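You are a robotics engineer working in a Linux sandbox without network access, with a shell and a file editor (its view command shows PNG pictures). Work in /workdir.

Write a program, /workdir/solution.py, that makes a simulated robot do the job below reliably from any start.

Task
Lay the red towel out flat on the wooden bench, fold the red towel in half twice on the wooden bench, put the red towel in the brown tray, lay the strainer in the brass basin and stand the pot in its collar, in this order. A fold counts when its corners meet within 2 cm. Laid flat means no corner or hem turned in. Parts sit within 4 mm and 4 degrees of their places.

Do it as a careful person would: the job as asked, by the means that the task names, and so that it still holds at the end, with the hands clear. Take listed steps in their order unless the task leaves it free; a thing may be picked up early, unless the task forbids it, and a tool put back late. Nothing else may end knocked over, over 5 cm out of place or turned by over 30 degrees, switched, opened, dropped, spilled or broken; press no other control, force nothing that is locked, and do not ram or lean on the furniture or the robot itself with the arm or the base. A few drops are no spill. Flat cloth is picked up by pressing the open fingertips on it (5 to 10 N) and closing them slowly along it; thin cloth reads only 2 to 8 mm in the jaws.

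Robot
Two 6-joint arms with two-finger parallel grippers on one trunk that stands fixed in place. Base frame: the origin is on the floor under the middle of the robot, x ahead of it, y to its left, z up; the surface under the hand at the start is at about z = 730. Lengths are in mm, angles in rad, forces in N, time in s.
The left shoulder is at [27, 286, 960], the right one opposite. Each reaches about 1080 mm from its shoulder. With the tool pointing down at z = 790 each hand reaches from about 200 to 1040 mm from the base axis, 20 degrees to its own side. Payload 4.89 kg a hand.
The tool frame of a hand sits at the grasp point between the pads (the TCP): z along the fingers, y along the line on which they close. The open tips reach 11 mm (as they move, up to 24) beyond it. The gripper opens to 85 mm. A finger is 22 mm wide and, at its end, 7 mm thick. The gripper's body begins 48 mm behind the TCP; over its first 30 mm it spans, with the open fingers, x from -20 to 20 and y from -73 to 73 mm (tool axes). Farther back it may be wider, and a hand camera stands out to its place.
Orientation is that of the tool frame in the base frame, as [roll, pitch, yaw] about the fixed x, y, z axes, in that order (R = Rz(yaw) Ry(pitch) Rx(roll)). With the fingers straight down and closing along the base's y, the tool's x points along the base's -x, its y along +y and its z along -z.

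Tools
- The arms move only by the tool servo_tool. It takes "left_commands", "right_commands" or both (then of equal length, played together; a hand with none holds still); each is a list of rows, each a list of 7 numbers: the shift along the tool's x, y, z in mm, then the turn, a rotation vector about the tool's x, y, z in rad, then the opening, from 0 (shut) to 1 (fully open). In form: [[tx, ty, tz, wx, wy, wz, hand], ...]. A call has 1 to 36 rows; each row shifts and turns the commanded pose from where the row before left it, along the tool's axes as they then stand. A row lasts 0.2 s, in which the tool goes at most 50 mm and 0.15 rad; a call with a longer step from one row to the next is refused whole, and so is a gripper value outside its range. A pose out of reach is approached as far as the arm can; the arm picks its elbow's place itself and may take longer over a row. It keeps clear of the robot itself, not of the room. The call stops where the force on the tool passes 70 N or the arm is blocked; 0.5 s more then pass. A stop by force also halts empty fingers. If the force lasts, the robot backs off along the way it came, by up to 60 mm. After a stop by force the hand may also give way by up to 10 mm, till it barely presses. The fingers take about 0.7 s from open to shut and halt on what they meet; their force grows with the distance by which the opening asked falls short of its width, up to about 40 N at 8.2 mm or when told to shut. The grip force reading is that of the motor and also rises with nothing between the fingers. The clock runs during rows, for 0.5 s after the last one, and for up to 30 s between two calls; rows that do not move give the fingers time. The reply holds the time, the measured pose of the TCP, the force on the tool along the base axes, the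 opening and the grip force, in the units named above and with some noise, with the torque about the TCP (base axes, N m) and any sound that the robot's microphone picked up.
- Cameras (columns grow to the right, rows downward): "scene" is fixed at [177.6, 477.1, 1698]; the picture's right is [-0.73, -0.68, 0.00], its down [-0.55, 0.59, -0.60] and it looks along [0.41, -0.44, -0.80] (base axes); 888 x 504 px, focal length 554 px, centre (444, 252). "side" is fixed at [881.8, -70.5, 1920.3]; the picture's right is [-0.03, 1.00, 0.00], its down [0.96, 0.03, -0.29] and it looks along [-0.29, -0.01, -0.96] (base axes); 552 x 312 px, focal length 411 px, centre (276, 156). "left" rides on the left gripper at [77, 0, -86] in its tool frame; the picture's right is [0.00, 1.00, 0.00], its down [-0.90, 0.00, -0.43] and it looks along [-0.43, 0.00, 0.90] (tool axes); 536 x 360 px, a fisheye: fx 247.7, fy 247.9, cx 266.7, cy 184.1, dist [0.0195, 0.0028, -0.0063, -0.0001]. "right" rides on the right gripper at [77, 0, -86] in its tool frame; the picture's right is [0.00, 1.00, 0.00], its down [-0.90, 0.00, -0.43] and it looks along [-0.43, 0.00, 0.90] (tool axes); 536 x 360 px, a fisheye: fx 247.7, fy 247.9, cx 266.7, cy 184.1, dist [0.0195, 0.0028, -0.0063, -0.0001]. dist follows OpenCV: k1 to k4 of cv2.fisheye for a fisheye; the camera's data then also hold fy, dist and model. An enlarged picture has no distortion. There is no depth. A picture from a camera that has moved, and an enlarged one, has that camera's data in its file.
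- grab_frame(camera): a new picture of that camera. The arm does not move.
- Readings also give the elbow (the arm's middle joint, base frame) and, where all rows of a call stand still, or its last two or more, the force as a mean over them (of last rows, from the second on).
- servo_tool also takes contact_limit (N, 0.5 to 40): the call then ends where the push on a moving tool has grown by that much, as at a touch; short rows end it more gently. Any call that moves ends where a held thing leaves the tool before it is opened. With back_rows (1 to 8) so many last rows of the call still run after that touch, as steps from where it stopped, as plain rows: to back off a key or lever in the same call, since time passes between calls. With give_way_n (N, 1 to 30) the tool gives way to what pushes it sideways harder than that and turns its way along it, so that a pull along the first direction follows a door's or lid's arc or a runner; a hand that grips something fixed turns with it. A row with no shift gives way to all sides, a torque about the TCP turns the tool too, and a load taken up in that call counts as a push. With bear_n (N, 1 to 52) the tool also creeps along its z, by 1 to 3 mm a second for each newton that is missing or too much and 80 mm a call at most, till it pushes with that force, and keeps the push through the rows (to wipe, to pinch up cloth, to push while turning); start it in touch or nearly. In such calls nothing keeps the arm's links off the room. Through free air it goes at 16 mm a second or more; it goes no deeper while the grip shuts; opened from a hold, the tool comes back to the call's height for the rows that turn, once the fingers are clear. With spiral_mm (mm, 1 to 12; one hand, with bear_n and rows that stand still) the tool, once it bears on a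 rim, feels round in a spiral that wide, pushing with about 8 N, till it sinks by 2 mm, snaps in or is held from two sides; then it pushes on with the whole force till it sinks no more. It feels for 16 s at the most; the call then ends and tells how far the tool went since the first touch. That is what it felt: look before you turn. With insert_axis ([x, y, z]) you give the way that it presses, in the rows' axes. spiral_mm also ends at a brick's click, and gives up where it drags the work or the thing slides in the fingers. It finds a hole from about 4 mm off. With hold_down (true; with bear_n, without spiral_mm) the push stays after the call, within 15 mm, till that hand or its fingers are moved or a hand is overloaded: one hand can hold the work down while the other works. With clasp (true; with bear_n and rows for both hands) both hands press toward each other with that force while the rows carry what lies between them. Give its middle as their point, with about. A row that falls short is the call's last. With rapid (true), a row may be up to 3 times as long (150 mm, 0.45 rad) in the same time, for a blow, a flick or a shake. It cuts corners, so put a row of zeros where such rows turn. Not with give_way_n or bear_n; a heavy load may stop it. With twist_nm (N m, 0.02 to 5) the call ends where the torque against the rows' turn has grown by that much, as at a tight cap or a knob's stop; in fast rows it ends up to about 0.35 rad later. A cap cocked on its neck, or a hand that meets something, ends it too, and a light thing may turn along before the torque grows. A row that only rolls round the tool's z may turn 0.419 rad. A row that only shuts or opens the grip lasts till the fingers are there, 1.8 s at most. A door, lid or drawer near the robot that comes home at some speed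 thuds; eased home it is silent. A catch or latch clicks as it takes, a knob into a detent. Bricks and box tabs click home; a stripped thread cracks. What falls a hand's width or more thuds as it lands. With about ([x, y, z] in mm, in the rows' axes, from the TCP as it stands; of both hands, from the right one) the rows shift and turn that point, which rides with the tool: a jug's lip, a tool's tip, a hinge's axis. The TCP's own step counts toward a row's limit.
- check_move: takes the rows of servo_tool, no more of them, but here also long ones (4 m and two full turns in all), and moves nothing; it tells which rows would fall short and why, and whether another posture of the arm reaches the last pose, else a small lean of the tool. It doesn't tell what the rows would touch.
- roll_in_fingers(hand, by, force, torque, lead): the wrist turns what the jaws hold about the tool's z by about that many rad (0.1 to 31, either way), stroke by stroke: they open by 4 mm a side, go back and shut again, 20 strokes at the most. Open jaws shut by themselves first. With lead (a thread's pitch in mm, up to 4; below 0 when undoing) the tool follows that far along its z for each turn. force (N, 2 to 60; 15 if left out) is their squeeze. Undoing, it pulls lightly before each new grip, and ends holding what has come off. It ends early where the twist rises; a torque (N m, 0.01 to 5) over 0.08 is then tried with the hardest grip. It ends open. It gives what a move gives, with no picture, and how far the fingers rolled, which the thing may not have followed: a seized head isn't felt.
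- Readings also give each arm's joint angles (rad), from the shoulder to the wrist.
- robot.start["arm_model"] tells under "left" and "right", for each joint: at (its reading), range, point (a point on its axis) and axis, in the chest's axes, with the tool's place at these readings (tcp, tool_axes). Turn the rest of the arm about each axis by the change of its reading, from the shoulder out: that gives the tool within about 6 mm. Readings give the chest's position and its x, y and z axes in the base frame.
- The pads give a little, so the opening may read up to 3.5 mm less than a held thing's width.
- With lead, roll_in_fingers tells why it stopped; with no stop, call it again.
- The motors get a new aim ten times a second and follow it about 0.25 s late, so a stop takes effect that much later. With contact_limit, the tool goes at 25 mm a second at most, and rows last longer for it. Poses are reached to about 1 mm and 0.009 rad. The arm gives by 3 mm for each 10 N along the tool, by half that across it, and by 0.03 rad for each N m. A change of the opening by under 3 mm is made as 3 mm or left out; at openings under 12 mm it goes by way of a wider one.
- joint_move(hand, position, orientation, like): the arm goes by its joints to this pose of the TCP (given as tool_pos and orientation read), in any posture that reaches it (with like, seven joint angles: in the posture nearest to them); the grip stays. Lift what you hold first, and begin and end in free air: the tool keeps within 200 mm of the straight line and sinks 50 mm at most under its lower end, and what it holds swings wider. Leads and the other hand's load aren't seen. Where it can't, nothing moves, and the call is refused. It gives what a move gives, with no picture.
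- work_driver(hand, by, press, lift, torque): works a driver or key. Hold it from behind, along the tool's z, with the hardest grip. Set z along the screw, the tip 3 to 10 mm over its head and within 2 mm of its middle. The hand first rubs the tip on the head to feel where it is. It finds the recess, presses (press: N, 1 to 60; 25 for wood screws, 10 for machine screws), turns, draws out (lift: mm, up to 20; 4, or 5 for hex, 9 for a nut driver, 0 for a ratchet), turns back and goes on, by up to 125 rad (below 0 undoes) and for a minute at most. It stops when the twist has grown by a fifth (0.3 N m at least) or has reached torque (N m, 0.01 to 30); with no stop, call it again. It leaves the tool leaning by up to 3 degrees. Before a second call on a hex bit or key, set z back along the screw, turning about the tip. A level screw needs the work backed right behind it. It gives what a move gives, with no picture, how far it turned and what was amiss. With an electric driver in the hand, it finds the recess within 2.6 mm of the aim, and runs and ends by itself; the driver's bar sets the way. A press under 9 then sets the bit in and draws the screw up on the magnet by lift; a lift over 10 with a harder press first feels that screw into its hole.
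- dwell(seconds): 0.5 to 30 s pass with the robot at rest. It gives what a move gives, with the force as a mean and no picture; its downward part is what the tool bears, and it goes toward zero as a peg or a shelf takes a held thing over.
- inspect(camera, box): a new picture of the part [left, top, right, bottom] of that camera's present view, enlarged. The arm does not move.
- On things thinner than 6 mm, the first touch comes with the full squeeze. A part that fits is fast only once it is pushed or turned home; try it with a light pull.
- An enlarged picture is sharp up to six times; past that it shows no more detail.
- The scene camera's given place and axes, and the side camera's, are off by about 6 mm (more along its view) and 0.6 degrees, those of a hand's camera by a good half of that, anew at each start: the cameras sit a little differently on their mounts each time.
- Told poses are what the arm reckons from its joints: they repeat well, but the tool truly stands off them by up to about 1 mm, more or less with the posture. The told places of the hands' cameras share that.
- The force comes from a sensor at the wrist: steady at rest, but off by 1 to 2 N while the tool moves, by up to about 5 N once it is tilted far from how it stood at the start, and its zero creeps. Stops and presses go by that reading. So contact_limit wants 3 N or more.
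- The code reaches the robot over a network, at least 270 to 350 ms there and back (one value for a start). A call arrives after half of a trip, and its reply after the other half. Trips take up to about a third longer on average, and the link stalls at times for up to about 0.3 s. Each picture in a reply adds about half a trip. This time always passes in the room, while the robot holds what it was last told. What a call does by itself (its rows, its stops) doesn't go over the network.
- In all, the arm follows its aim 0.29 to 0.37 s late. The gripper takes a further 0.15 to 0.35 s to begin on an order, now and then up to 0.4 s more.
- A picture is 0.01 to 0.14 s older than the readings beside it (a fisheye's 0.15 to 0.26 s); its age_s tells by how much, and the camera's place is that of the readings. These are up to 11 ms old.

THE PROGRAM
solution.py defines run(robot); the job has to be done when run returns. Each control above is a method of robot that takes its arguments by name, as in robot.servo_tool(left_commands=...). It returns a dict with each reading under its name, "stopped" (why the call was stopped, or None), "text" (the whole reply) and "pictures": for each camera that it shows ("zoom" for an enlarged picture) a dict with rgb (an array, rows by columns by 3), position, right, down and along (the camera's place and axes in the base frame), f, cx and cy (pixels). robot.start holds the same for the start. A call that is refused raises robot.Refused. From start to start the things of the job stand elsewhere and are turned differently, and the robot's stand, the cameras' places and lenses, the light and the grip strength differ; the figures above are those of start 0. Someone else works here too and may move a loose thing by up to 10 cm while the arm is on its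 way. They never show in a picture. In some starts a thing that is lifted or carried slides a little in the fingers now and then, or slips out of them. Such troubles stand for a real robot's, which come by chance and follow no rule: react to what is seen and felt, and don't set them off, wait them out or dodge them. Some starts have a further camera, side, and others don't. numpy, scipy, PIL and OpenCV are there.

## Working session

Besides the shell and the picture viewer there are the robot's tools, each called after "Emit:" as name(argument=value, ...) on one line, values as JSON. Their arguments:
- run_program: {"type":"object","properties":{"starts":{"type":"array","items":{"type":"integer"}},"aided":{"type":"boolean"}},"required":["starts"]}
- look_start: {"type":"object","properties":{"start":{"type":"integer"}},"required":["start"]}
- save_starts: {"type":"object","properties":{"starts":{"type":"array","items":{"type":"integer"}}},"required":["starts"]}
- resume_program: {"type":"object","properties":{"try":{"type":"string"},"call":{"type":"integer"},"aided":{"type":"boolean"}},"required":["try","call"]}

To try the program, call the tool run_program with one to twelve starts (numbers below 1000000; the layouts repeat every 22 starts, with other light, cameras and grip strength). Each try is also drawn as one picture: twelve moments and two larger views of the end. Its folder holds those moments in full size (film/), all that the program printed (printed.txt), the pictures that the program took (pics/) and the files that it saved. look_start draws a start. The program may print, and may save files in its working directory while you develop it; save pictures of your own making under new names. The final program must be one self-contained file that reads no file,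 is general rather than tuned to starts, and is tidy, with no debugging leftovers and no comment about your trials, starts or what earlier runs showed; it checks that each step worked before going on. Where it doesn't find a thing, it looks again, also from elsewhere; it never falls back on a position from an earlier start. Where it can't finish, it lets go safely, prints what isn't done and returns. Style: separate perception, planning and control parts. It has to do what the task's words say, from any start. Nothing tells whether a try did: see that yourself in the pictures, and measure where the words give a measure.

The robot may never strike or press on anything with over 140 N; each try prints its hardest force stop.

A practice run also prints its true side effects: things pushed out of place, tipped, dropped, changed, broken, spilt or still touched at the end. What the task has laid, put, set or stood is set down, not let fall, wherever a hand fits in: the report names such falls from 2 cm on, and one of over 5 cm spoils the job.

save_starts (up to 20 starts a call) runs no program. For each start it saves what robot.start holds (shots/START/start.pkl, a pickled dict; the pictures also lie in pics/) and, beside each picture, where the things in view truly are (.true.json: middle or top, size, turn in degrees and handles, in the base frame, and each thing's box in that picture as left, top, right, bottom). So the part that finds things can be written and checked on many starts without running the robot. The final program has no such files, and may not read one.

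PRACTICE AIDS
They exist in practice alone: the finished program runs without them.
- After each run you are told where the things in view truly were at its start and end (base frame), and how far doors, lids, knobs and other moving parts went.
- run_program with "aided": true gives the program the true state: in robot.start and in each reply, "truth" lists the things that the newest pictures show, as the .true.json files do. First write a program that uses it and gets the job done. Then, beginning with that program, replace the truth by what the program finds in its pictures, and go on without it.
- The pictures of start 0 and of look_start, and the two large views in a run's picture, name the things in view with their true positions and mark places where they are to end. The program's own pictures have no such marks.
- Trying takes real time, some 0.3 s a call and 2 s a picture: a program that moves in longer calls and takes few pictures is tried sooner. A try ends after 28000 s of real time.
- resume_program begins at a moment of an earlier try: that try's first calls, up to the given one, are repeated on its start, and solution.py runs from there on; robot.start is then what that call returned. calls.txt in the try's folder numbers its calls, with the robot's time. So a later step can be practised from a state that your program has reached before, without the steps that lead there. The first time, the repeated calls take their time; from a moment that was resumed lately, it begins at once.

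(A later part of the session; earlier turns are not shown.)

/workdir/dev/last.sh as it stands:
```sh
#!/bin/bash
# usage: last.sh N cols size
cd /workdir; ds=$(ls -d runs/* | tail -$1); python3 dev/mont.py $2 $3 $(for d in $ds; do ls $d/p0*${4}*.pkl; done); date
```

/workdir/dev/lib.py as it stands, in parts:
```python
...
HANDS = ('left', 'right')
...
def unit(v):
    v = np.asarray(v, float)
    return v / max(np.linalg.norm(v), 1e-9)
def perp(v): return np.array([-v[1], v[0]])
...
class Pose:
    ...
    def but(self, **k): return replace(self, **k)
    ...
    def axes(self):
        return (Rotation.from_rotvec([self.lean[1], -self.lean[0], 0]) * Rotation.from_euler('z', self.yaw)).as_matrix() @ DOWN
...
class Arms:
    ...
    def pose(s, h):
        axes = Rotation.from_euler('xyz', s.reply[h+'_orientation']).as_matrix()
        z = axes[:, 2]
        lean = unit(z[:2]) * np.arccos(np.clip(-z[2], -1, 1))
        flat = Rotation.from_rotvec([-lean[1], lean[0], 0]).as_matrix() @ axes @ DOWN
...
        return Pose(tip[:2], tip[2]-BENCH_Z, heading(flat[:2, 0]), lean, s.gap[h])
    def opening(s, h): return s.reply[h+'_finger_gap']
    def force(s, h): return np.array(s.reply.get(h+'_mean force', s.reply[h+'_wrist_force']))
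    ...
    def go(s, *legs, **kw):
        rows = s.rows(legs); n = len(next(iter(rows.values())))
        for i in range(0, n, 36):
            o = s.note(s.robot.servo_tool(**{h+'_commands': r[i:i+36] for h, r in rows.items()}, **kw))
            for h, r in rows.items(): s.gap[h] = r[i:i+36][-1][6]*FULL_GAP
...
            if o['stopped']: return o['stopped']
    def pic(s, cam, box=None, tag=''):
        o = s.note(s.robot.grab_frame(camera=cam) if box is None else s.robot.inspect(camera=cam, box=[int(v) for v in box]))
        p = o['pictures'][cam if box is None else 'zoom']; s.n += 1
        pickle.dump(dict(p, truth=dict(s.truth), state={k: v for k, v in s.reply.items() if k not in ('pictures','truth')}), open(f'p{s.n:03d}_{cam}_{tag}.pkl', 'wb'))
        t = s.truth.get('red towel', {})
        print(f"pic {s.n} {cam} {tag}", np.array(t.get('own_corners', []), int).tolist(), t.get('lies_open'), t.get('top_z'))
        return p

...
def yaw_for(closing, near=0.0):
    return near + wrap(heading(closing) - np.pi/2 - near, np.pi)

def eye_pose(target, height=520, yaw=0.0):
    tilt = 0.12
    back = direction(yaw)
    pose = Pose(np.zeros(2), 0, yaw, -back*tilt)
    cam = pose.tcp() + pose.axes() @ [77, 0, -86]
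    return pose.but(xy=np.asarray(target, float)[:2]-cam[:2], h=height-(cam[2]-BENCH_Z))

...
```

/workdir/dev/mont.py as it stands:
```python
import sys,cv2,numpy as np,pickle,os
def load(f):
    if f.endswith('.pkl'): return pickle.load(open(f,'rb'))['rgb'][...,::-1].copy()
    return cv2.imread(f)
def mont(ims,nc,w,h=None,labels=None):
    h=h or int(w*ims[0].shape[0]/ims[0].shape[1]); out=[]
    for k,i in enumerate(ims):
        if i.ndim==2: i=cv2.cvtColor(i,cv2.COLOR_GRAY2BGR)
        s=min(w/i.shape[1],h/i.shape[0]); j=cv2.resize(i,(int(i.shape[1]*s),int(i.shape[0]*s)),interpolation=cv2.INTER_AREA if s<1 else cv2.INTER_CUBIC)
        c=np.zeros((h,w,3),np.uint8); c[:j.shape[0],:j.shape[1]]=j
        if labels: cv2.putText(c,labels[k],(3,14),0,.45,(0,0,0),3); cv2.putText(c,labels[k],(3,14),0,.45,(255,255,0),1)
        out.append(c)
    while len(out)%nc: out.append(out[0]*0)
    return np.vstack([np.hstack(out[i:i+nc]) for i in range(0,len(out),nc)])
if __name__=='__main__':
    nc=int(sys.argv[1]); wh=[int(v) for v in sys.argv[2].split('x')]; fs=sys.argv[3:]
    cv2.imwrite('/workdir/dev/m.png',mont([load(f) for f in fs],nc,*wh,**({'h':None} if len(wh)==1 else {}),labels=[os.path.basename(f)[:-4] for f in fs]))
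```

View /workdir/dev/m.png

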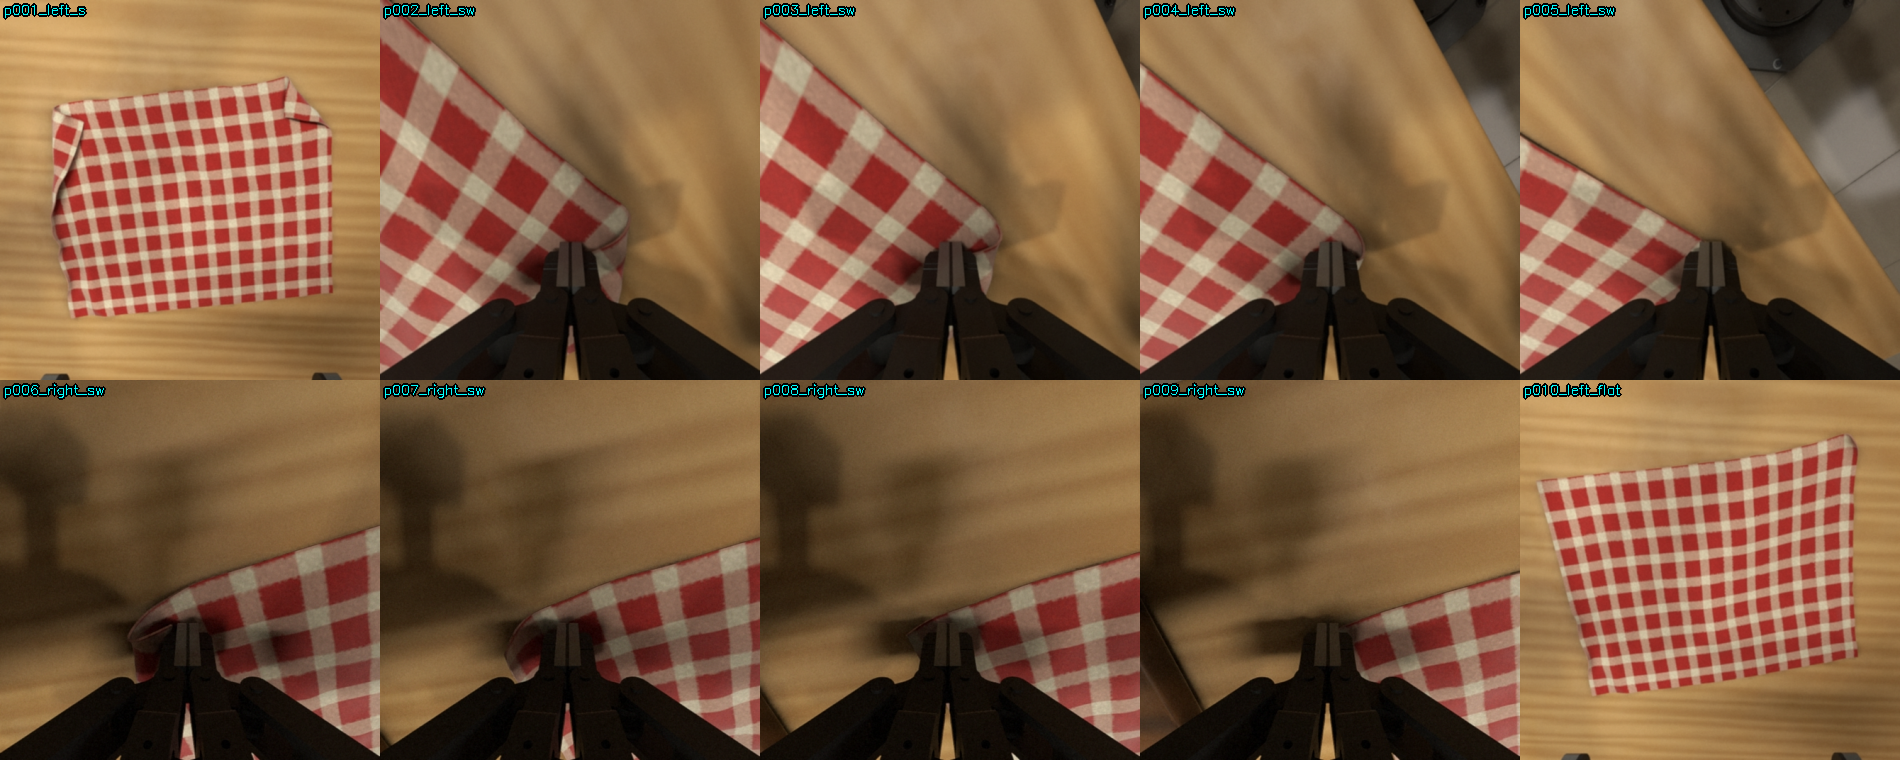

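```bash
cd /workdir && cat > dev/e8.py <<'E'
def pinch2(a, grips, n=8):
    P = {h: Pose(xy + u*(bite-gap/2), 50, yaw_for(u), gap=gap) for h, (xy, u, bite, gap, d) in grips.items()}
    a.go(P, dict({h: p.but(h=8) for h, p in P.items()}, step=30))
    a.go(dict({h: p.but(h=grips[h][4]) for h, p in P.items()}, step=5))
    for f in (.6, .3, 0):
        a.go(dict({h: a.pose(h).but(gap=gap*f, xy=xy+u*(bite-gap*f/2)) for h, (xy, u, bite, gap, d) in grips.items()}, rows=3))
        for h in P: a.pic(h, [147, 100, 387, 300], 'in')
    a.go({h: a.pose(h).but(h=60) for h in P})
    for h in P: a.pic(h, [147, 100, 387, 300], 'in')
def run(robot):
    a = Arms(robot); T = a.truth
    a.pic('left', [157, 10, 377, 210], 's')
    bx, by, _ = T['wooden bench']['top']; W = np.array([bx-170, by+280.])
    park = {'left': Pose(np.array([W[0]-50, W[1]+380]), 300), 'right': Pose(np.array([W[0]-50, W[1]-380]), 300)}
    corners = lambda: np.array(T['red towel']['own_corners'])
    def look(tag, hand='left', c=W):
        other = 'left' if hand == 'right' else 'right'
        a.go({other: park[other], hand: eye_pose(c, 500)})
        a.pic(hand, [157, 10, 377, 210], tag)
    K = corners()[:, :2]
    pinch2(a, {'left': (K[0], unit([1, -1]), 35, 55, -1.5), 'right': (K[1], unit([1, 1]), 20, 40, -1.5)})
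    a.go({h: a.pose(h).but(h=15) for h in HANDS}, dict({h: a.pose(h).but(h=15, gap=30) for h in HANDS}, rows=3), {h: a.pose(h).but(h=80, gap=30) for h in HANDS})
    look('flat')
E
cat dev/lib.py dev/e8.py > solution.py
```

```text
(no output)
```

Emit:
resume_program(try="008_start1", call=74, aided=true)

```text
start 1: the program ran to its end; ended at 212 s after 18 calls; force stops 0; side effects: none; picture: runs/010_start1/film.png
truly, at the start (base frame, mm): red towel middle [614.0, 176.0, 750.0], its own corners [[720.0, 119.0, 731.0], [576.0, 183.0, 731.0], [566.0, 117.0, 733.0], [693.0, 232.0, 731.0]], 21% lying open; wooden bench top [728.0, -270.0, 730.0], turned 90.0 degrees; towel tray top [455.0, -458.0, 735.0], turned -96.0 degrees; brass basin middle [698.0, -500.0, 755.0], turned -78.0 degrees; brass strainer middle [824.0, -709.0, 744.0], turned -58.0 degrees; brass water pot middle [838.0, -556.0, 783.0], turned -78.0 degrees; brown tray middle [455.0, -458.0, 741.0], turned -96.0 degrees
truly, at the end (base frame, mm): red towel middle [593.0, -2.0, 732.0], its own corners [[456.0, 204.0, 731.0], [451.0, -196.0, 731.0], [713.0, -153.0, 731.0], [700.0, 155.0, 732.0]], 95% lying open; wooden bench top [728.0, -270.0, 730.0], turned 90.0 degrees; towel tray top [455.0, -458.0, 735.0], turned -96.0 degrees; brass basin middle [698.0, -500.0, 755.0], turned -78.0 degrees; brass strainer middle [824.0, -709.0, 744.0], turned -58.0 degrees; brass water pot middle [838.0, -556.0, 783.0], turned -78.0 degrees; brown tray middle [455.0, -458.0, 741.0], turned -96.0 degrees; reed mat middle [763.0, -572.0, 732.0], turned -78.0 degrees
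pic 1 left s [[458, 211, 731], [450, -199, 731], [725, -153, 731], [706, 157, 732]] 0.95 753.0
[4] t=193.2 l [461.7, 204.3, 7.8] F[0.8, -0.5, 0.0] g54.7 r [448.5, -200.1, 7.1] F[0.1, 0.4, 1.1] g40.0 
[6] t=194.5 l [464.3, 205.3, 1.1] F[-0.7, -1.7, 7.0] g55.2 r [450.9, -198.5, 1.1] F[-1.2, 0.2, 6.5] g40.5 
[10] t=196.1 l [471.8, 198.4, 1.1] F[0.0, 0.1, 7.1] g33.1 r [456.0, -193.8, 1.4] F[-0.3, -1.0, 7.8] g23.9 
pic 2 left in [[462, 210, 731], [449, -201, 731], [725, -153, 731], [706, 157, 732]] 0.94 752.0
pic 3 right in [[462, 210, 731], [449, -201, 731], [725, -153, 731], [706, 157, 732]] 0.94 752.0
[18] t=198.4 l [476.4, 192.3, 1.2] F[0.1, 1.2, 6.7] g15.6 r [459.5, -189.1, 1.2] F[-0.1, 0.3, 7.4] g12.0 
pic 4 left in [[472, 198, 731], [457, -193, 731], [725, -153, 731], [706, 157, 732]] 0.94 752.0
pic 5 right in [[472, 198, 731], [457, -193, 731], [725, -153, 731], [706, 157, 732]] 0.94 752.0
[32] t=201.5 l [481.7, 186.0, 1.6] F[0.8, 0.1, 2.8] g0.0 r [463.9, -184.8, 1.2] F[-1.3, -1.4, 9.0] g1.6 
pic 6 left in [[482, 187, 730], [463, -185, 731], [723, -152, 731], [703, 158, 732]] 0.93 754.0
pic 7 right in [[481, 187, 730], [463, -185, 731], [723, -152, 731], [703, 158, 732]] 0.93 754.0
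[41] t=203.7 l [481.8, 185.3, 56.8] F[0.2, -0.5, 0.1] g0.0 r [464.1, -185.1, 57.4] F[0.1, 0.6, -0.6] g1.6 
pic 8 left in [[456, 204, 731], [464, -185, 787], [713, -153, 731], [700, 155, 732]] 0.94 794.0
pic 9 right in [[456, 204, 731], [464, -185, 787], [713, -153, 731], [700, 155, 732]] 0.94 794.0
[53] t=207.9 l [481.9, 186.4, 79.9] F[0.6, 0.0, 0.7] g29.9 r [463.4, -184.5, 80.4] F[0.4, 0.3, 0.1] g29.7 
[56] t=211.5 l [624.0, 10.9, 394.3] F[0.0, -0.2, -0.5] g85.1 r [508.2, -369.4, 300.1] F[-0.2, 0.5, -0.1] g85.1 
pic 10 left flat [[456, 204, 731], [451, -196, 731], [713, -153, 731], [700, 155, 732]] 0.95 753.0
```

```bash
/workdir/dev/last.sh 1 5 380x380
```

```text
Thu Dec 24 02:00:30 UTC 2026
```

View /workdir/dev/m.png

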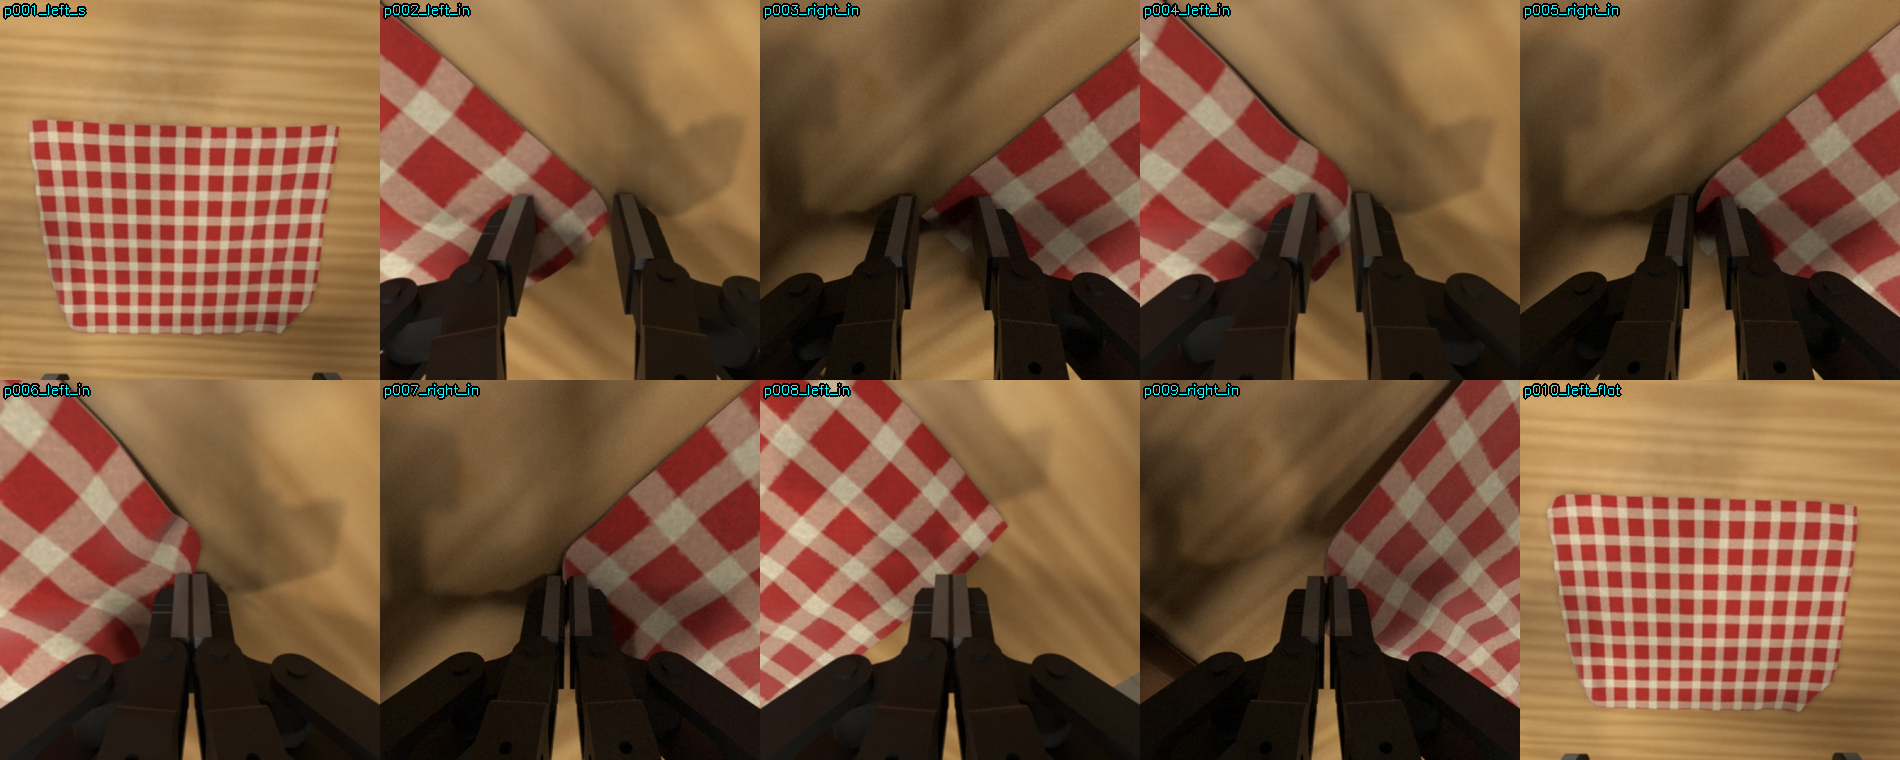

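```bash
cd /workdir && sed -i 's/^            print(f"\[{time.time()-s.t0:.0f}\]/            if not getattr(s, "quiet", 0) or extra(o): print(f"[{time.time()-s.t0:.0f}]/' dev/lib.py && cat > dev/e9.py <<'E'
def pinch2(a, grips, n=8):
    P = {h: Pose(xy + u*(bite-gap/2), 40, yaw_for(u, {'left': .6, 'right': -.6}[h]), gap=gap) for h, (xy, u, bite, gap, d) in grips.items()}
    a.go(P, dict({h: p.but(h=8) for h, p in P.items()}, step=30))
    a.go(dict({h: p.but(h=grips[h][4]) for h, p in P.items()}, step=5), dict({h: P[h].but(gap=0, h=d, xy=xy+u*bite) for h, (xy, u, bite, gap, d) in grips.items()}, rows=n))
    F = {h: (a.force(h)[2], a.opening(h)) for h in P}
    a.go({h: a.pose(h).but(h=50) for h in P})
    for h in P: a.pic(h, [187, 120, 347, 280], 'in')
    return F
def run(robot):
    a = Arms(robot); T = a.truth; a.quiet = 1
    a.pic('left', [157, 10, 377, 210], 's')
    corners = lambda: np.array(T['red towel']['own_corners'])
    for name, ang, off, bite, gap, d in [('d25', 45, 0, 25, 40, -2), ('d50', 45, 0, 50, 60, -2), ('e2-25', 0, 10, 25, 40, -2), ('e2-40', 0, 10, 40, 50, -2), ('e2-on', 0, 12, 47, 40, -2), ('d35off', 45, 8, 35, 50, -2), ('d35', 45, 0, 35, 50, -4), ('d15', 45, 0, 15, 30, -2)]:
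        K = corners()[:, :2]; G = {}
        for h, i in (('left', 0), ('right', 1)):
            e1 = unit(K[1-i]-K[i]); e2 = perp(e1)*np.sign(perp(e1)[0])
            u = e2*np.cos(np.radians(ang)) + e1*np.sin(np.radians(ang)); v = perp(u)*np.sign(perp(u) @ e1)
            G[h] = (K[i]+v*off, u, bite, gap, d)
        F = pinch2(a, G)
        for h, i in (('left', 0), ('right', 1)):
            p = a.pose(h); print('RES', name, h, F[h], a.opening(h), np.round(p.axes().T @ (corners()[i]-[*p.xy, p.h+730])))
        a.go({h: a.pose(h).but(h=30) for h in HANDS}, dict({h: a.pose(h).but(h=30, gap=40) for h in HANDS}, rows=3), {h: a.pose(h).but(h=70, gap=40) for h in HANDS})
        for h in HANDS: a.pic(h, [147, 50, 387, 260], 'out')
E
cat dev/lib.py dev/e9.py > solution.py
```

```text
(no output)
```

Emit:
resume_program(try="008_start1", call=74, aided=true)

```text
start 1: the program ran to its end; ended at 280 s after 65 calls; force stops 0; side effects: none; picture: runs/011_start1/film.png
truly, at the start (base frame, mm): red towel middle [614.0, 176.0, 750.0], its own corners [[720.0, 119.0, 731.0], [576.0, 183.0, 731.0], [566.0, 117.0, 733.0], [693.0, 232.0, 731.0]], 21% lying open; wooden bench top [728.0, -270.0, 730.0], turned 90.0 degrees; towel tray top [455.0, -458.0, 735.0], turned -96.0 degrees; brass basin middle [698.0, -500.0, 755.0], turned -78.0 degrees; brass strainer middle [824.0, -709.0, 744.0], turned -58.0 degrees; brass water pot middle [838.0, -556.0, 783.0], turned -78.0 degrees; brown tray middle [455.0, -458.0, 741.0], turned -96.0 degrees
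truly, at the end (base frame, mm): red towel middle [579.0, 6.0, 738.0], its own corners [[516.0, 188.0, 743.0], [608.0, -91.0, 731.0], [660.0, -144.0, 740.0], [654.0, 150.0, 732.0]], 60% lying open; wooden bench top [728.0, -270.0, 730.0], turned 90.0 degrees; towel tray top [455.0, -458.0, 735.0], turned -96.0 degrees; brass basin middle [698.0, -500.0, 755.0], turned -78.0 degrees; brass strainer middle [824.0, -709.0, 744.0], turned -58.0 degrees; brass water pot middle [838.0, -556.0, 783.0], turned -78.0 degrees; brown tray middle [455.0, -458.0, 741.0], turned -96.0 degrees
 -185, 763], [697, -156, 731], [681, 148, 732]] 0.72 807.0
pic 15 right in [[499, 204, 775], [535, -185, 762], [697, -156, 731], [681, 148, 732]] 0.72 807.0
RES e2-40 left (np.float64(10.2), 2.3) 2.3 [-5.  0.  1.]
RES e2-40 right (np.float64(10.0), 2.8) 2.8 [-27.  11.  14.]
pic 16 left out [[478, 200, 731], [513, -185, 731], [697, -156, 731], [681, 148, 732]] 0.81 758.0
pic 17 right out [[478, 200, 731], [513, -185, 731], [697, -156, 731], [681, 148, 732]] 0.81 758.0
pic 18 left in [[525, 203, 736], [546, -182, 731], [688, -158, 731], [675, 146, 732]] 0.68 795.0
pic 19 right in [[525, 203, 736], [546, -182, 731], [688, -158, 731], [675, 146, 732]] 0.68 795.0
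RES e2-on left (np.float64(27.2), 2.3) 2.3 [-10.   0.  41.]
RES e2-on right (np.float64(10.3), 6.9) 2.1 [-12. -14.  45.]
pic 20 left out [[510, 199, 739], [545, -183, 737], [688, -159, 731], [675, 146, 732]] 0.71 762.0
pic 21 right out [[510, 199, 739], [545, -183, 737], [688, -159, 731], [675, 146, 732]] 0.71 762.0
pic 22 left in [[539, 179, 775], [563, -147, 763], [685, -156, 731], [660, 148, 732]] 0.63 801.0
pic 23 right in [[539, 179, 775], [563, -147, 763], [685, -156, 731], [660, 148, 732]] 0.63 801.0
RES d35off left (np.float64(10.3), 4.4) 3.7 [-11.  -0.   1.]
RES d35off right (np.float64(12.9), 8.7) 3.2 [ 1.  4. 12.]
pic 24 left out [[514, 184, 743], [563, -155, 731], [682, -154, 731], [661, 148, 732]] 0.68 763.0
pic 25 right out [[514, 184, 743], [563, -155, 731], [682, -154, 731], [661, 148, 732]] 0.68 763.0
pic 26 left in [[544, 165, 801], [580, -112, 763], [683, -151, 731], [654, 150, 732]] 0.57 814.0
pic 27 right in [[543, 165, 801], [580, -112, 763], [683, -151, 731], [654, 150, 732]] 0.57 814.0
RES d35 left (np.float64(16.0), 2.8) 2.8 [ -2.   0. -27.]
RES d35 right (np.float64(13.8), 3.9) 3.7 [13. 10. 10.]
pic 28 left out [[513, 183, 754], [586, -117, 739], [683, -151, 731], [654, 150, 732]] 0.64 778.0
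pic 29 right out [[513, 183, 754], [586, -117, 739], [683, -151, 731], [654, 150, 732]] 0.64 778.0
pic 30 left in [[525, 175, 782], [608, -92, 733], [645, -137, 733], [654, 150, 732]] 0.56 804.0
pic 31 right in [[525, 175, 782], [608, -92, 733], [646, -140, 732], [654, 150, 732]] 0.57 804.0
RES d15 left (np.float64(11.3), 3.2) 3.2 [ 0.  0. -6.]
RES d15 right (np.float64(10.9), 3.2) 3.2 [-6. 19. 42.]
pic 32 left out [[516, 188, 743], [608, -91, 731], [660, -144, 740], [654, 150, 732]] 0.6 775.0
pic 33 right out [[516, 188, 743], [608, -91, 731], [660, -144, 740], [654, 150, 732]] 0.6 775.0
```

```bash
cd /workdir; d=$(ls -d runs/* | tail -1); rm $d/p001*; dev/last.sh 1 8 240x240; grep -E "RES|right out" $d/printed.txt
```

```text
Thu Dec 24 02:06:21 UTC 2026
RES d25 left (np.float64(6.4), 0.0) 0.0 [ 1. 21. 46.]
RES d25 right (np.float64(11.6), 1.6) 1.6 [-1.  0.  0.]
pic 5 right out [[460, 208, 731], [455, -193, 731], [724, -153, 731], [706, 157, 732]] 0.95 752.0
RES d50 left (np.float64(8.5), 2.8) 2.8 [ 1.  0. -1.]
RES d50 right (np.float64(9.9), 2.8) 2.8 [ 1. -0. -0.]
pic 9 right out [[466, 205, 731], [478, -161, 731], [713, -153, 731], [702, 155, 732]] 0.94 753.0
RES e2-25 left (np.float64(10.7), 6.0) 2.3 [ -6.  -0. -10.]
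RES e2-25 right (np.float64(8.6), 2.8) 2.3 [-33.  -1.  19.]
pic 13 right out [[460, 206, 732], [483, -171, 731], [707, -155, 731], [692, 152, 732]] 0.9 757.0
RES e2-40 left (np.float64(10.2), 2.3) 2.3 [-5.  0.  1.]
RES e2-40 right (np.float64(10.0), 2.8) 2.8 [-27.  11.  14.]
pic 17 right out [[478, 200, 731], [513, -185, 731], [697, -156, 731], [681, 148, 732]] 0.81 758.0
RES e2-on left (np.float64(27.2), 2.3) 2.3 [-10.   0.  41.]
RES e2-on right (np.float64(10.3), 6.9) 2.1 [-12. -14.  45.]
pic 21 right out [[510, 199, 739], [545, -183, 737], [688, -159, 731], [675, 146, 732]] 0.71 762.0
RES d35off left (np.float64(10.3), 4.4) 3.7 [-11.  -0.   1.]
RES d35off right (np.float64(12.9), 8.7) 3.2 [ 1.  4. 12.]
pic 25 right out [[514, 184, 743], [563, -155, 731], [682, -154, 731], [661, 148, 732]] 0.68 763.0
RES d35 left (np.float64(16.0), 2.8) 2.8 [ -2.   0. -27.]
RES d35 right (np.float64(13.8), 3.9) 3.7 [13. 10. 10.]
pic 29 right out [[513, 183, 754], [586, -117, 739], [683, -151, 731], [654, 150, 732]] 0.64 778.0
RES d15 left (np.float64(11.3), 3.2) 3.2 [ 0.  0. -6.]
RES d15 right (np.float64(10.9), 3.2) 3.2 [-6. 19. 42.]
pic 33 right out [[516, 188, 743], [608, -91, 731], [660, -144, 740], [654, 150, 732]] 0.6 775.0
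```

View /workdir/dev/m.png

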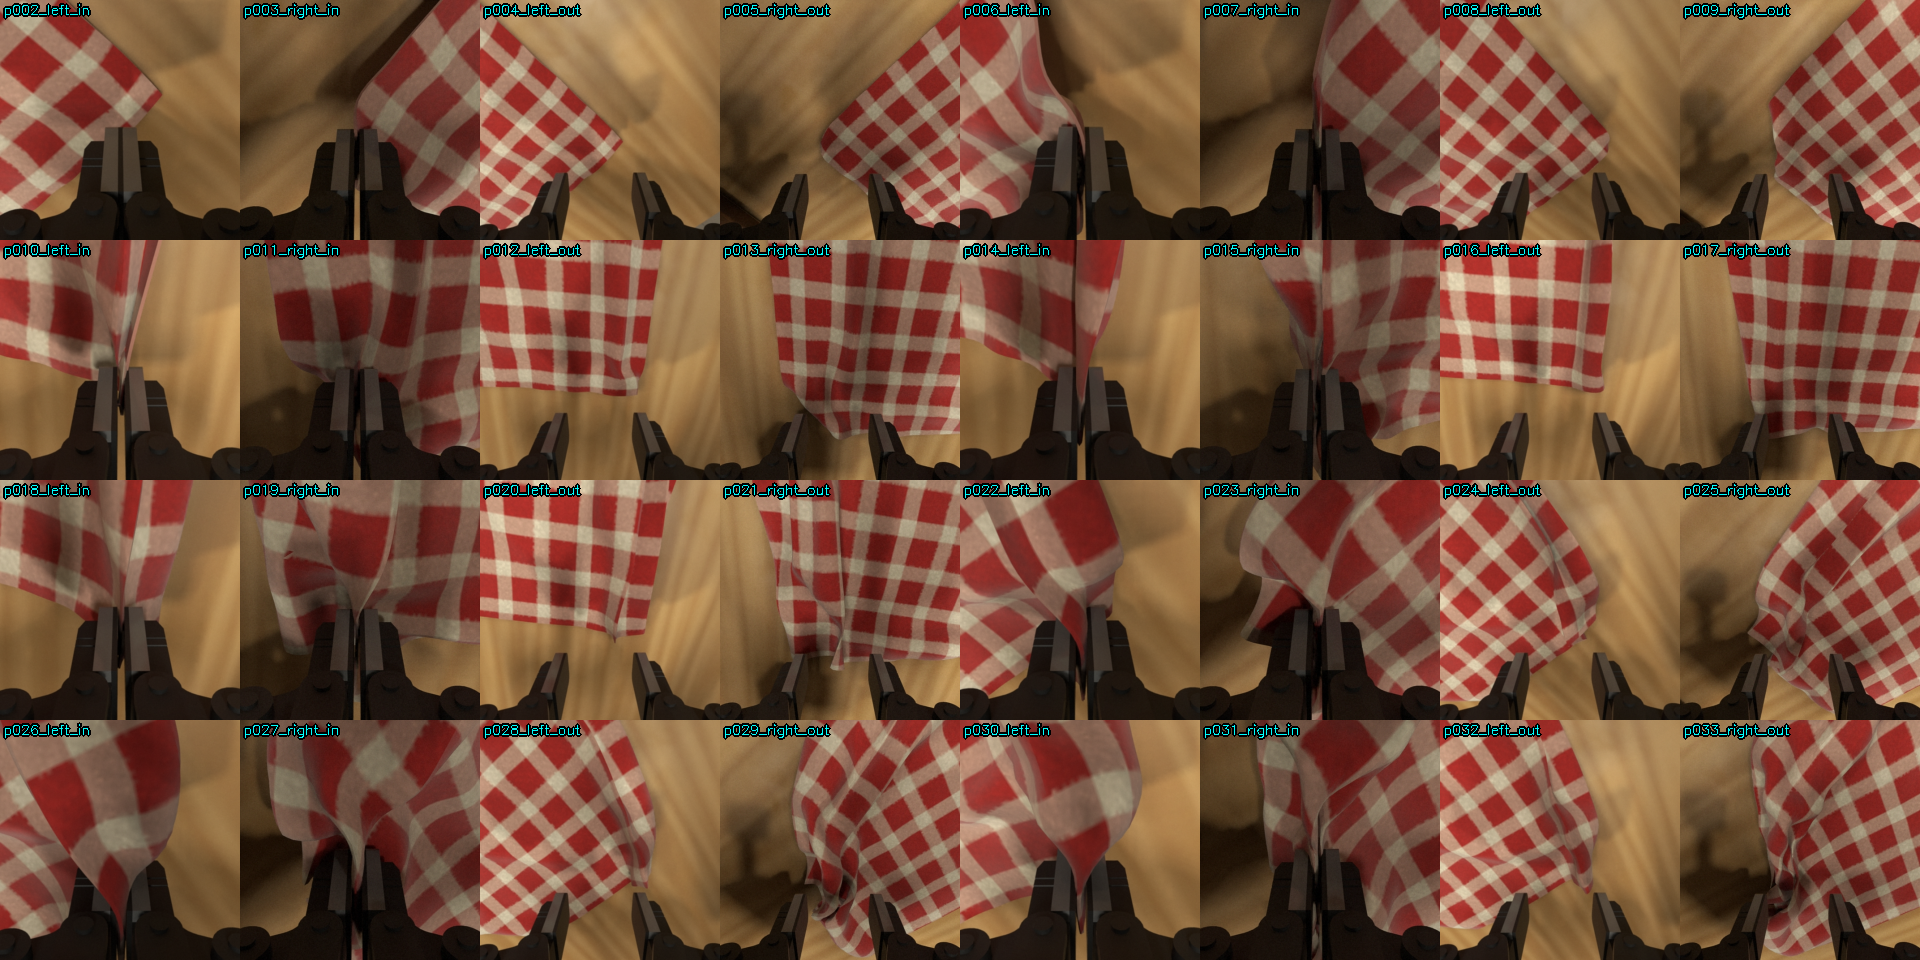

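```bash
cd /workdir && ls -la . dev && cat dev/lib.py
```

```text
.:
total 40
drwxr-xr-x  7 agent agent 4096 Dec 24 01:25 .
drwxr-xr-x 22 root  root  4096 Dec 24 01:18 ..
drwxr-xr-x  2 agent agent 4096 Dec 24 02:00 dev
drwxr-xr-x  2 agent agent 4096 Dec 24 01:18 pics
drwxr-xr-x 13 agent agent 4096 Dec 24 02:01 runs
drwxr-xr-x 28 agent agent 4096 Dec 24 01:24 shots
-rw-r--r--  1 agent agent 8347 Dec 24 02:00 solution.py
drwxr-xr-x  3 agent agent 4096 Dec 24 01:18 start0

dev:
total 10932
drwxr-xr-x 2 agent agent    4096 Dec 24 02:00 .
drwxr-xr-x 7 agent agent    4096 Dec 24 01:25 ..
-rw-r--r-- 1 agent agent    3557 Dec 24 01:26 base.py
-rw-r--r-- 1 agent agent    1606 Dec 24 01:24 e1.py
-rw-r--r-- 1 agent agent    1711 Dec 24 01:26 e2.py
-rw-r--r-- 1 agent agent    2417 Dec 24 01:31 e3.py
-rw-r--r-- 1 agent agent    1449 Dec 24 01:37 e4.py
-rw-r--r-- 1 agent agent    1632 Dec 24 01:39 e5.py
-rw-r--r-- 1 agent agent    2020 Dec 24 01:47 e6.py
-rw-r--r-- 1 agent agent    1303 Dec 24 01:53 e7.py
-rw-r--r-- 1 agent agent    1434 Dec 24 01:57 e8.py
-rw-r--r-- 1 agent agent    1755 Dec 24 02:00 e9.py
-rwxr-xr-x 1 agent agent     162 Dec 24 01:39 last.sh
-rw-r--r-- 1 agent agent    6592 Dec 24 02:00 lib.py
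-rw-r--r-- 1 agent agent 2696262 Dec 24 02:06 m.png
-rw-r--r-- 1 agent agent 3799052 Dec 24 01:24 m1.png
-rw-r--r-- 1 agent agent 4606298 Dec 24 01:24 m2.png
-rw-r--r-- 1 agent agent    1096 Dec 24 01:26 mont.py
-rw-r--r-- 1 agent agent    1046 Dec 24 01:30 seg0.py
-rw-r--r-- 1 agent agent    1167 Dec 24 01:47 show.py
-rw-r--r-- 1 agent agent    1138 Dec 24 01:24 summ.py
-rw-r--r-- 1 agent agent    4544 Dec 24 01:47 vis.py
import time, pickle
from dataclasses import dataclass, replace, field
import cv2
import numpy as np
from scipy import ndimage, optimize
from scipy.spatial.transform import Rotation

BENCH_Z = 730.0
HANDS = ('left', 'right')
TIP = 24.0
FULL_GAP = 85.0
DOWN = np.diag([-1.0, 1.0, -1.0])

def unit(v):
    v = np.asarray(v, float)
    return v / max(np.linalg.norm(v), 1e-9)
def perp(v): return np.array([-v[1], v[0]])
def heading(v): return float(np.arctan2(v[1], v[0]))
def direction(a): return np.array([np.cos(a), np.sin(a)])
def wrap(a, period=2*np.pi): return (a + period/2) % period - period/2
def dist(a, b): return float(np.linalg.norm(np.asarray(a, float) - b))

def yaw_and_lean(axes):
    z = axes[:, 2]
    lean = unit(z[:2]) * np.arccos(np.clip(-z[2], -1, 1))
    upright = Rotation.from_rotvec([-lean[1], lean[0], 0]).as_matrix() @ axes @ DOWN
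    return heading(upright[:2, 0]), lean

@dataclass(frozen=True)
class Pose:
    xy: np.ndarray
    h: float
    yaw: float = 0.0
    lean: tuple = (0.0, 0.0)
    gap: float = FULL_GAP
    def but(self, **k): return replace(self, **k)
    def vector(self): return np.array([*self.xy, self.h, self.yaw, *self.lean, self.gap], float)
    @staticmethod
    def of(v): return Pose(np.array(v[:2]), v[2], v[3], np.array(v[4:6]), v[6])
    def axes(self):
        return (Rotation.from_rotvec([self.lean[1], -self.lean[0], 0]) * Rotation.from_euler('z', self.yaw)).as_matrix() @ DOWN
    def tipped(self, lean):
        """The same pose with the fingers swung further toward the level vector lean."""
        axes = Rotation.from_rotvec([lean[1], -lean[0], 0]).as_matrix() @ self.axes()
        yaw, lean = yaw_and_lean(axes)
        return self.but(yaw=self.yaw + wrap(yaw - self.yaw), lean=lean)
    def tcp(self): return np.array([*self.xy, BENCH_Z + self.h]) - (TIP - tip_short(self.gap)) * self.axes()[:, 2]

def extra(o):
    return ' | '.join(l[:260] for l in o['text'].split('\n') if not l.startswith(('left_', 'right_', 'time', 'chest', 'left joints', 'right joints', 'truth')))

class Arms:
    def __init__(s, robot):
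        s.robot = robot; s.reply = robot.start; s.t0 = time.time(); s.truth = {}; s.n = 0
        s.gap = {h: (min(FULL_GAP, robot.start[h+'_finger_gap']) if robot.start[h+'_grip_force'] < 5 else 0) for h in HANDS}
        s.note(robot.start)
    def note(s, o):
        if 'left_tool_pos' in o: s.reply = o
        for t in o.get('truth') or []: s.truth[t['name']] = t
        return o
    def pose(s, h):
        axes = Rotation.from_euler('xyz', s.reply[h+'_orientation']).as_matrix()
        z = axes[:, 2]
        lean = unit(z[:2]) * np.arccos(np.clip(-z[2], -1, 1))
        flat = Rotation.from_rotvec([-lean[1], lean[0], 0]).as_matrix() @ axes @ DOWN
        tip = np.array(s.reply[h+'_tool_pos']) + (TIP - tip_short(s.gap[h]))*z
        return Pose(tip[:2], tip[2]-BENCH_Z, heading(flat[:2, 0]), lean, s.gap[h])
    def opening(s, h): return s.reply[h+'_finger_gap']
    def force(s, h): return np.array(s.reply.get(h+'_mean force', s.reply[h+'_wrist_force']))
    def rows(s, legs):
        hands = [h for h in HANDS if any(h in l for l in legs)]
        now = {h: s.pose(h) for h in hands}; rows = {h: [] for h in hands}
        for leg in legs:
            goal = {h: leg.get(h, now[h]) for h in hands}
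            n = leg.get('rows', 1)
            for h in hands:
                d = goal[h].vector() - now[h].vector()
                n = max(n, np.linalg.norm(d[:3]) / leg.get('step', 44), (abs(d[3]) + np.hypot(*d[4:6])) / 0.14)
            n = int(np.ceil(n))
            for h in hands:
                way = [Pose.of(v) for v in np.linspace(now[h].vector(), goal[h].vector(), n+1)]
                for a, b in zip(way, way[1:]):
                    R = a.axes()
                    rows[h].append([float(v) for v in (*(R.T @ (b.tcp()-a.tcp())), *Rotation.from_matrix(R.T @ b.axes()).as_rotvec(), np.clip(b.gap/FULL_GAP, 0, 1))])
            now = goal
        return rows
    def go(s, *legs, **kw):
        rows = s.rows(legs); n = len(next(iter(rows.values())))
        for i in range(0, n, 36):
            o = s.note(s.robot.servo_tool(**{h+'_commands': r[i:i+36] for h, r in rows.items()}, **kw))
            for h, r in rows.items(): s.gap[h] = r[i:i+36][-1][6]*FULL_GAP
            if not getattr(s, "quiet", 0) or extra(o): print(f"[{time.time()-s.t0:.0f}] t={o['time']}", *[f"{h[0]} {np.round(s.pose(h).vector()[:3],1).tolist()} F{np.round(s.force(h),1).tolist()} g{o[h+'_finger_gap']}" for h in rows], extra(o))
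            if o['stopped']: return o['stopped']
    def pic(s, cam, box=None, tag=''):
        o = s.note(s.robot.grab_frame(camera=cam) if box is None else s.robot.inspect(camera=cam, box=[int(v) for v in box]))
        p = o['pictures'][cam if box is None else 'zoom']; s.n += 1
        pickle.dump(dict(p, truth=dict(s.truth), state={k: v for k, v in s.reply.items() if k not in ('pictures','truth')}), open(f'p{s.n:03d}_{cam}_{tag}.pkl', 'wb'))
        t = s.truth.get('red towel', {})
        print(f"pic {s.n} {cam} {tag}", np.array(t.get('own_corners', []), int).tolist(), t.get('lies_open'), t.get('top_z'))
        return p

def project(p, X):
    d = np.asarray(X, float) - p['position']
    x, y, z = d @ p['right'], d @ p['down'], d @ p['along']
    if p.get('model') == 'fisheye':
        r = np.hypot(x, y) + 1e-9; th = np.arctan2(r, z); k = p['dist']
        td = th*(1+k[0]*th**2+k[1]*th**4+k[2]*th**6+k[3]*th**8)
        return np.stack([p['cx']+p['f']*td*x/r, p['cy']+p['fy']*td*y/r], -1)
    return np.stack([p['cx']+p['f']*x/z, p['cy']+p.get('fy', p['f'])*y/z], -1)

def tip_short(gap):
    return float(np.interp(gap, [0, 20, 30, 40, 50, 60, 70, 85], [0, 0.1, 0.8, 1.7, 3.2, 5.3, 7.9, 13.2]))

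def yaw_for(closing, near=0.0):
    return near + wrap(heading(closing) - np.pi/2 - near, np.pi)

def eye_pose(target, height=520, yaw=0.0):
    tilt = 0.12
    back = direction(yaw)
    pose = Pose(np.zeros(2), 0, yaw, -back*tilt)
    cam = pose.tcp() + pose.axes() @ [77, 0, -86]
    return pose.but(xy=np.asarray(target, float)[:2]-cam[:2], h=height-(cam[2]-BENCH_Z))

def pinch(a, grips, gap=60, f=None, n=8, h0=60, depth=-0.5):
    P = {h: Pose(np.array(xy[:2], float), h0, yaw, gap=gap) for h, (xy, yaw) in grips.items()}
    a.go(P, dict({h: p.but(h=8) for h, p in P.items()}, step=30))
    a.go(dict({h: p.but(h=depth) for h, p in P.items()}, step=5))
    if f: a.go(dict({h: a.pose(h).but(gap=0) for h in P}, rows=n), bear_n=f)
    else: a.go(dict({h: a.pose(h).but(gap=0) for h in P}, rows=n))
    return {h: p.but(gap=0) for h, p in P.items()}
```

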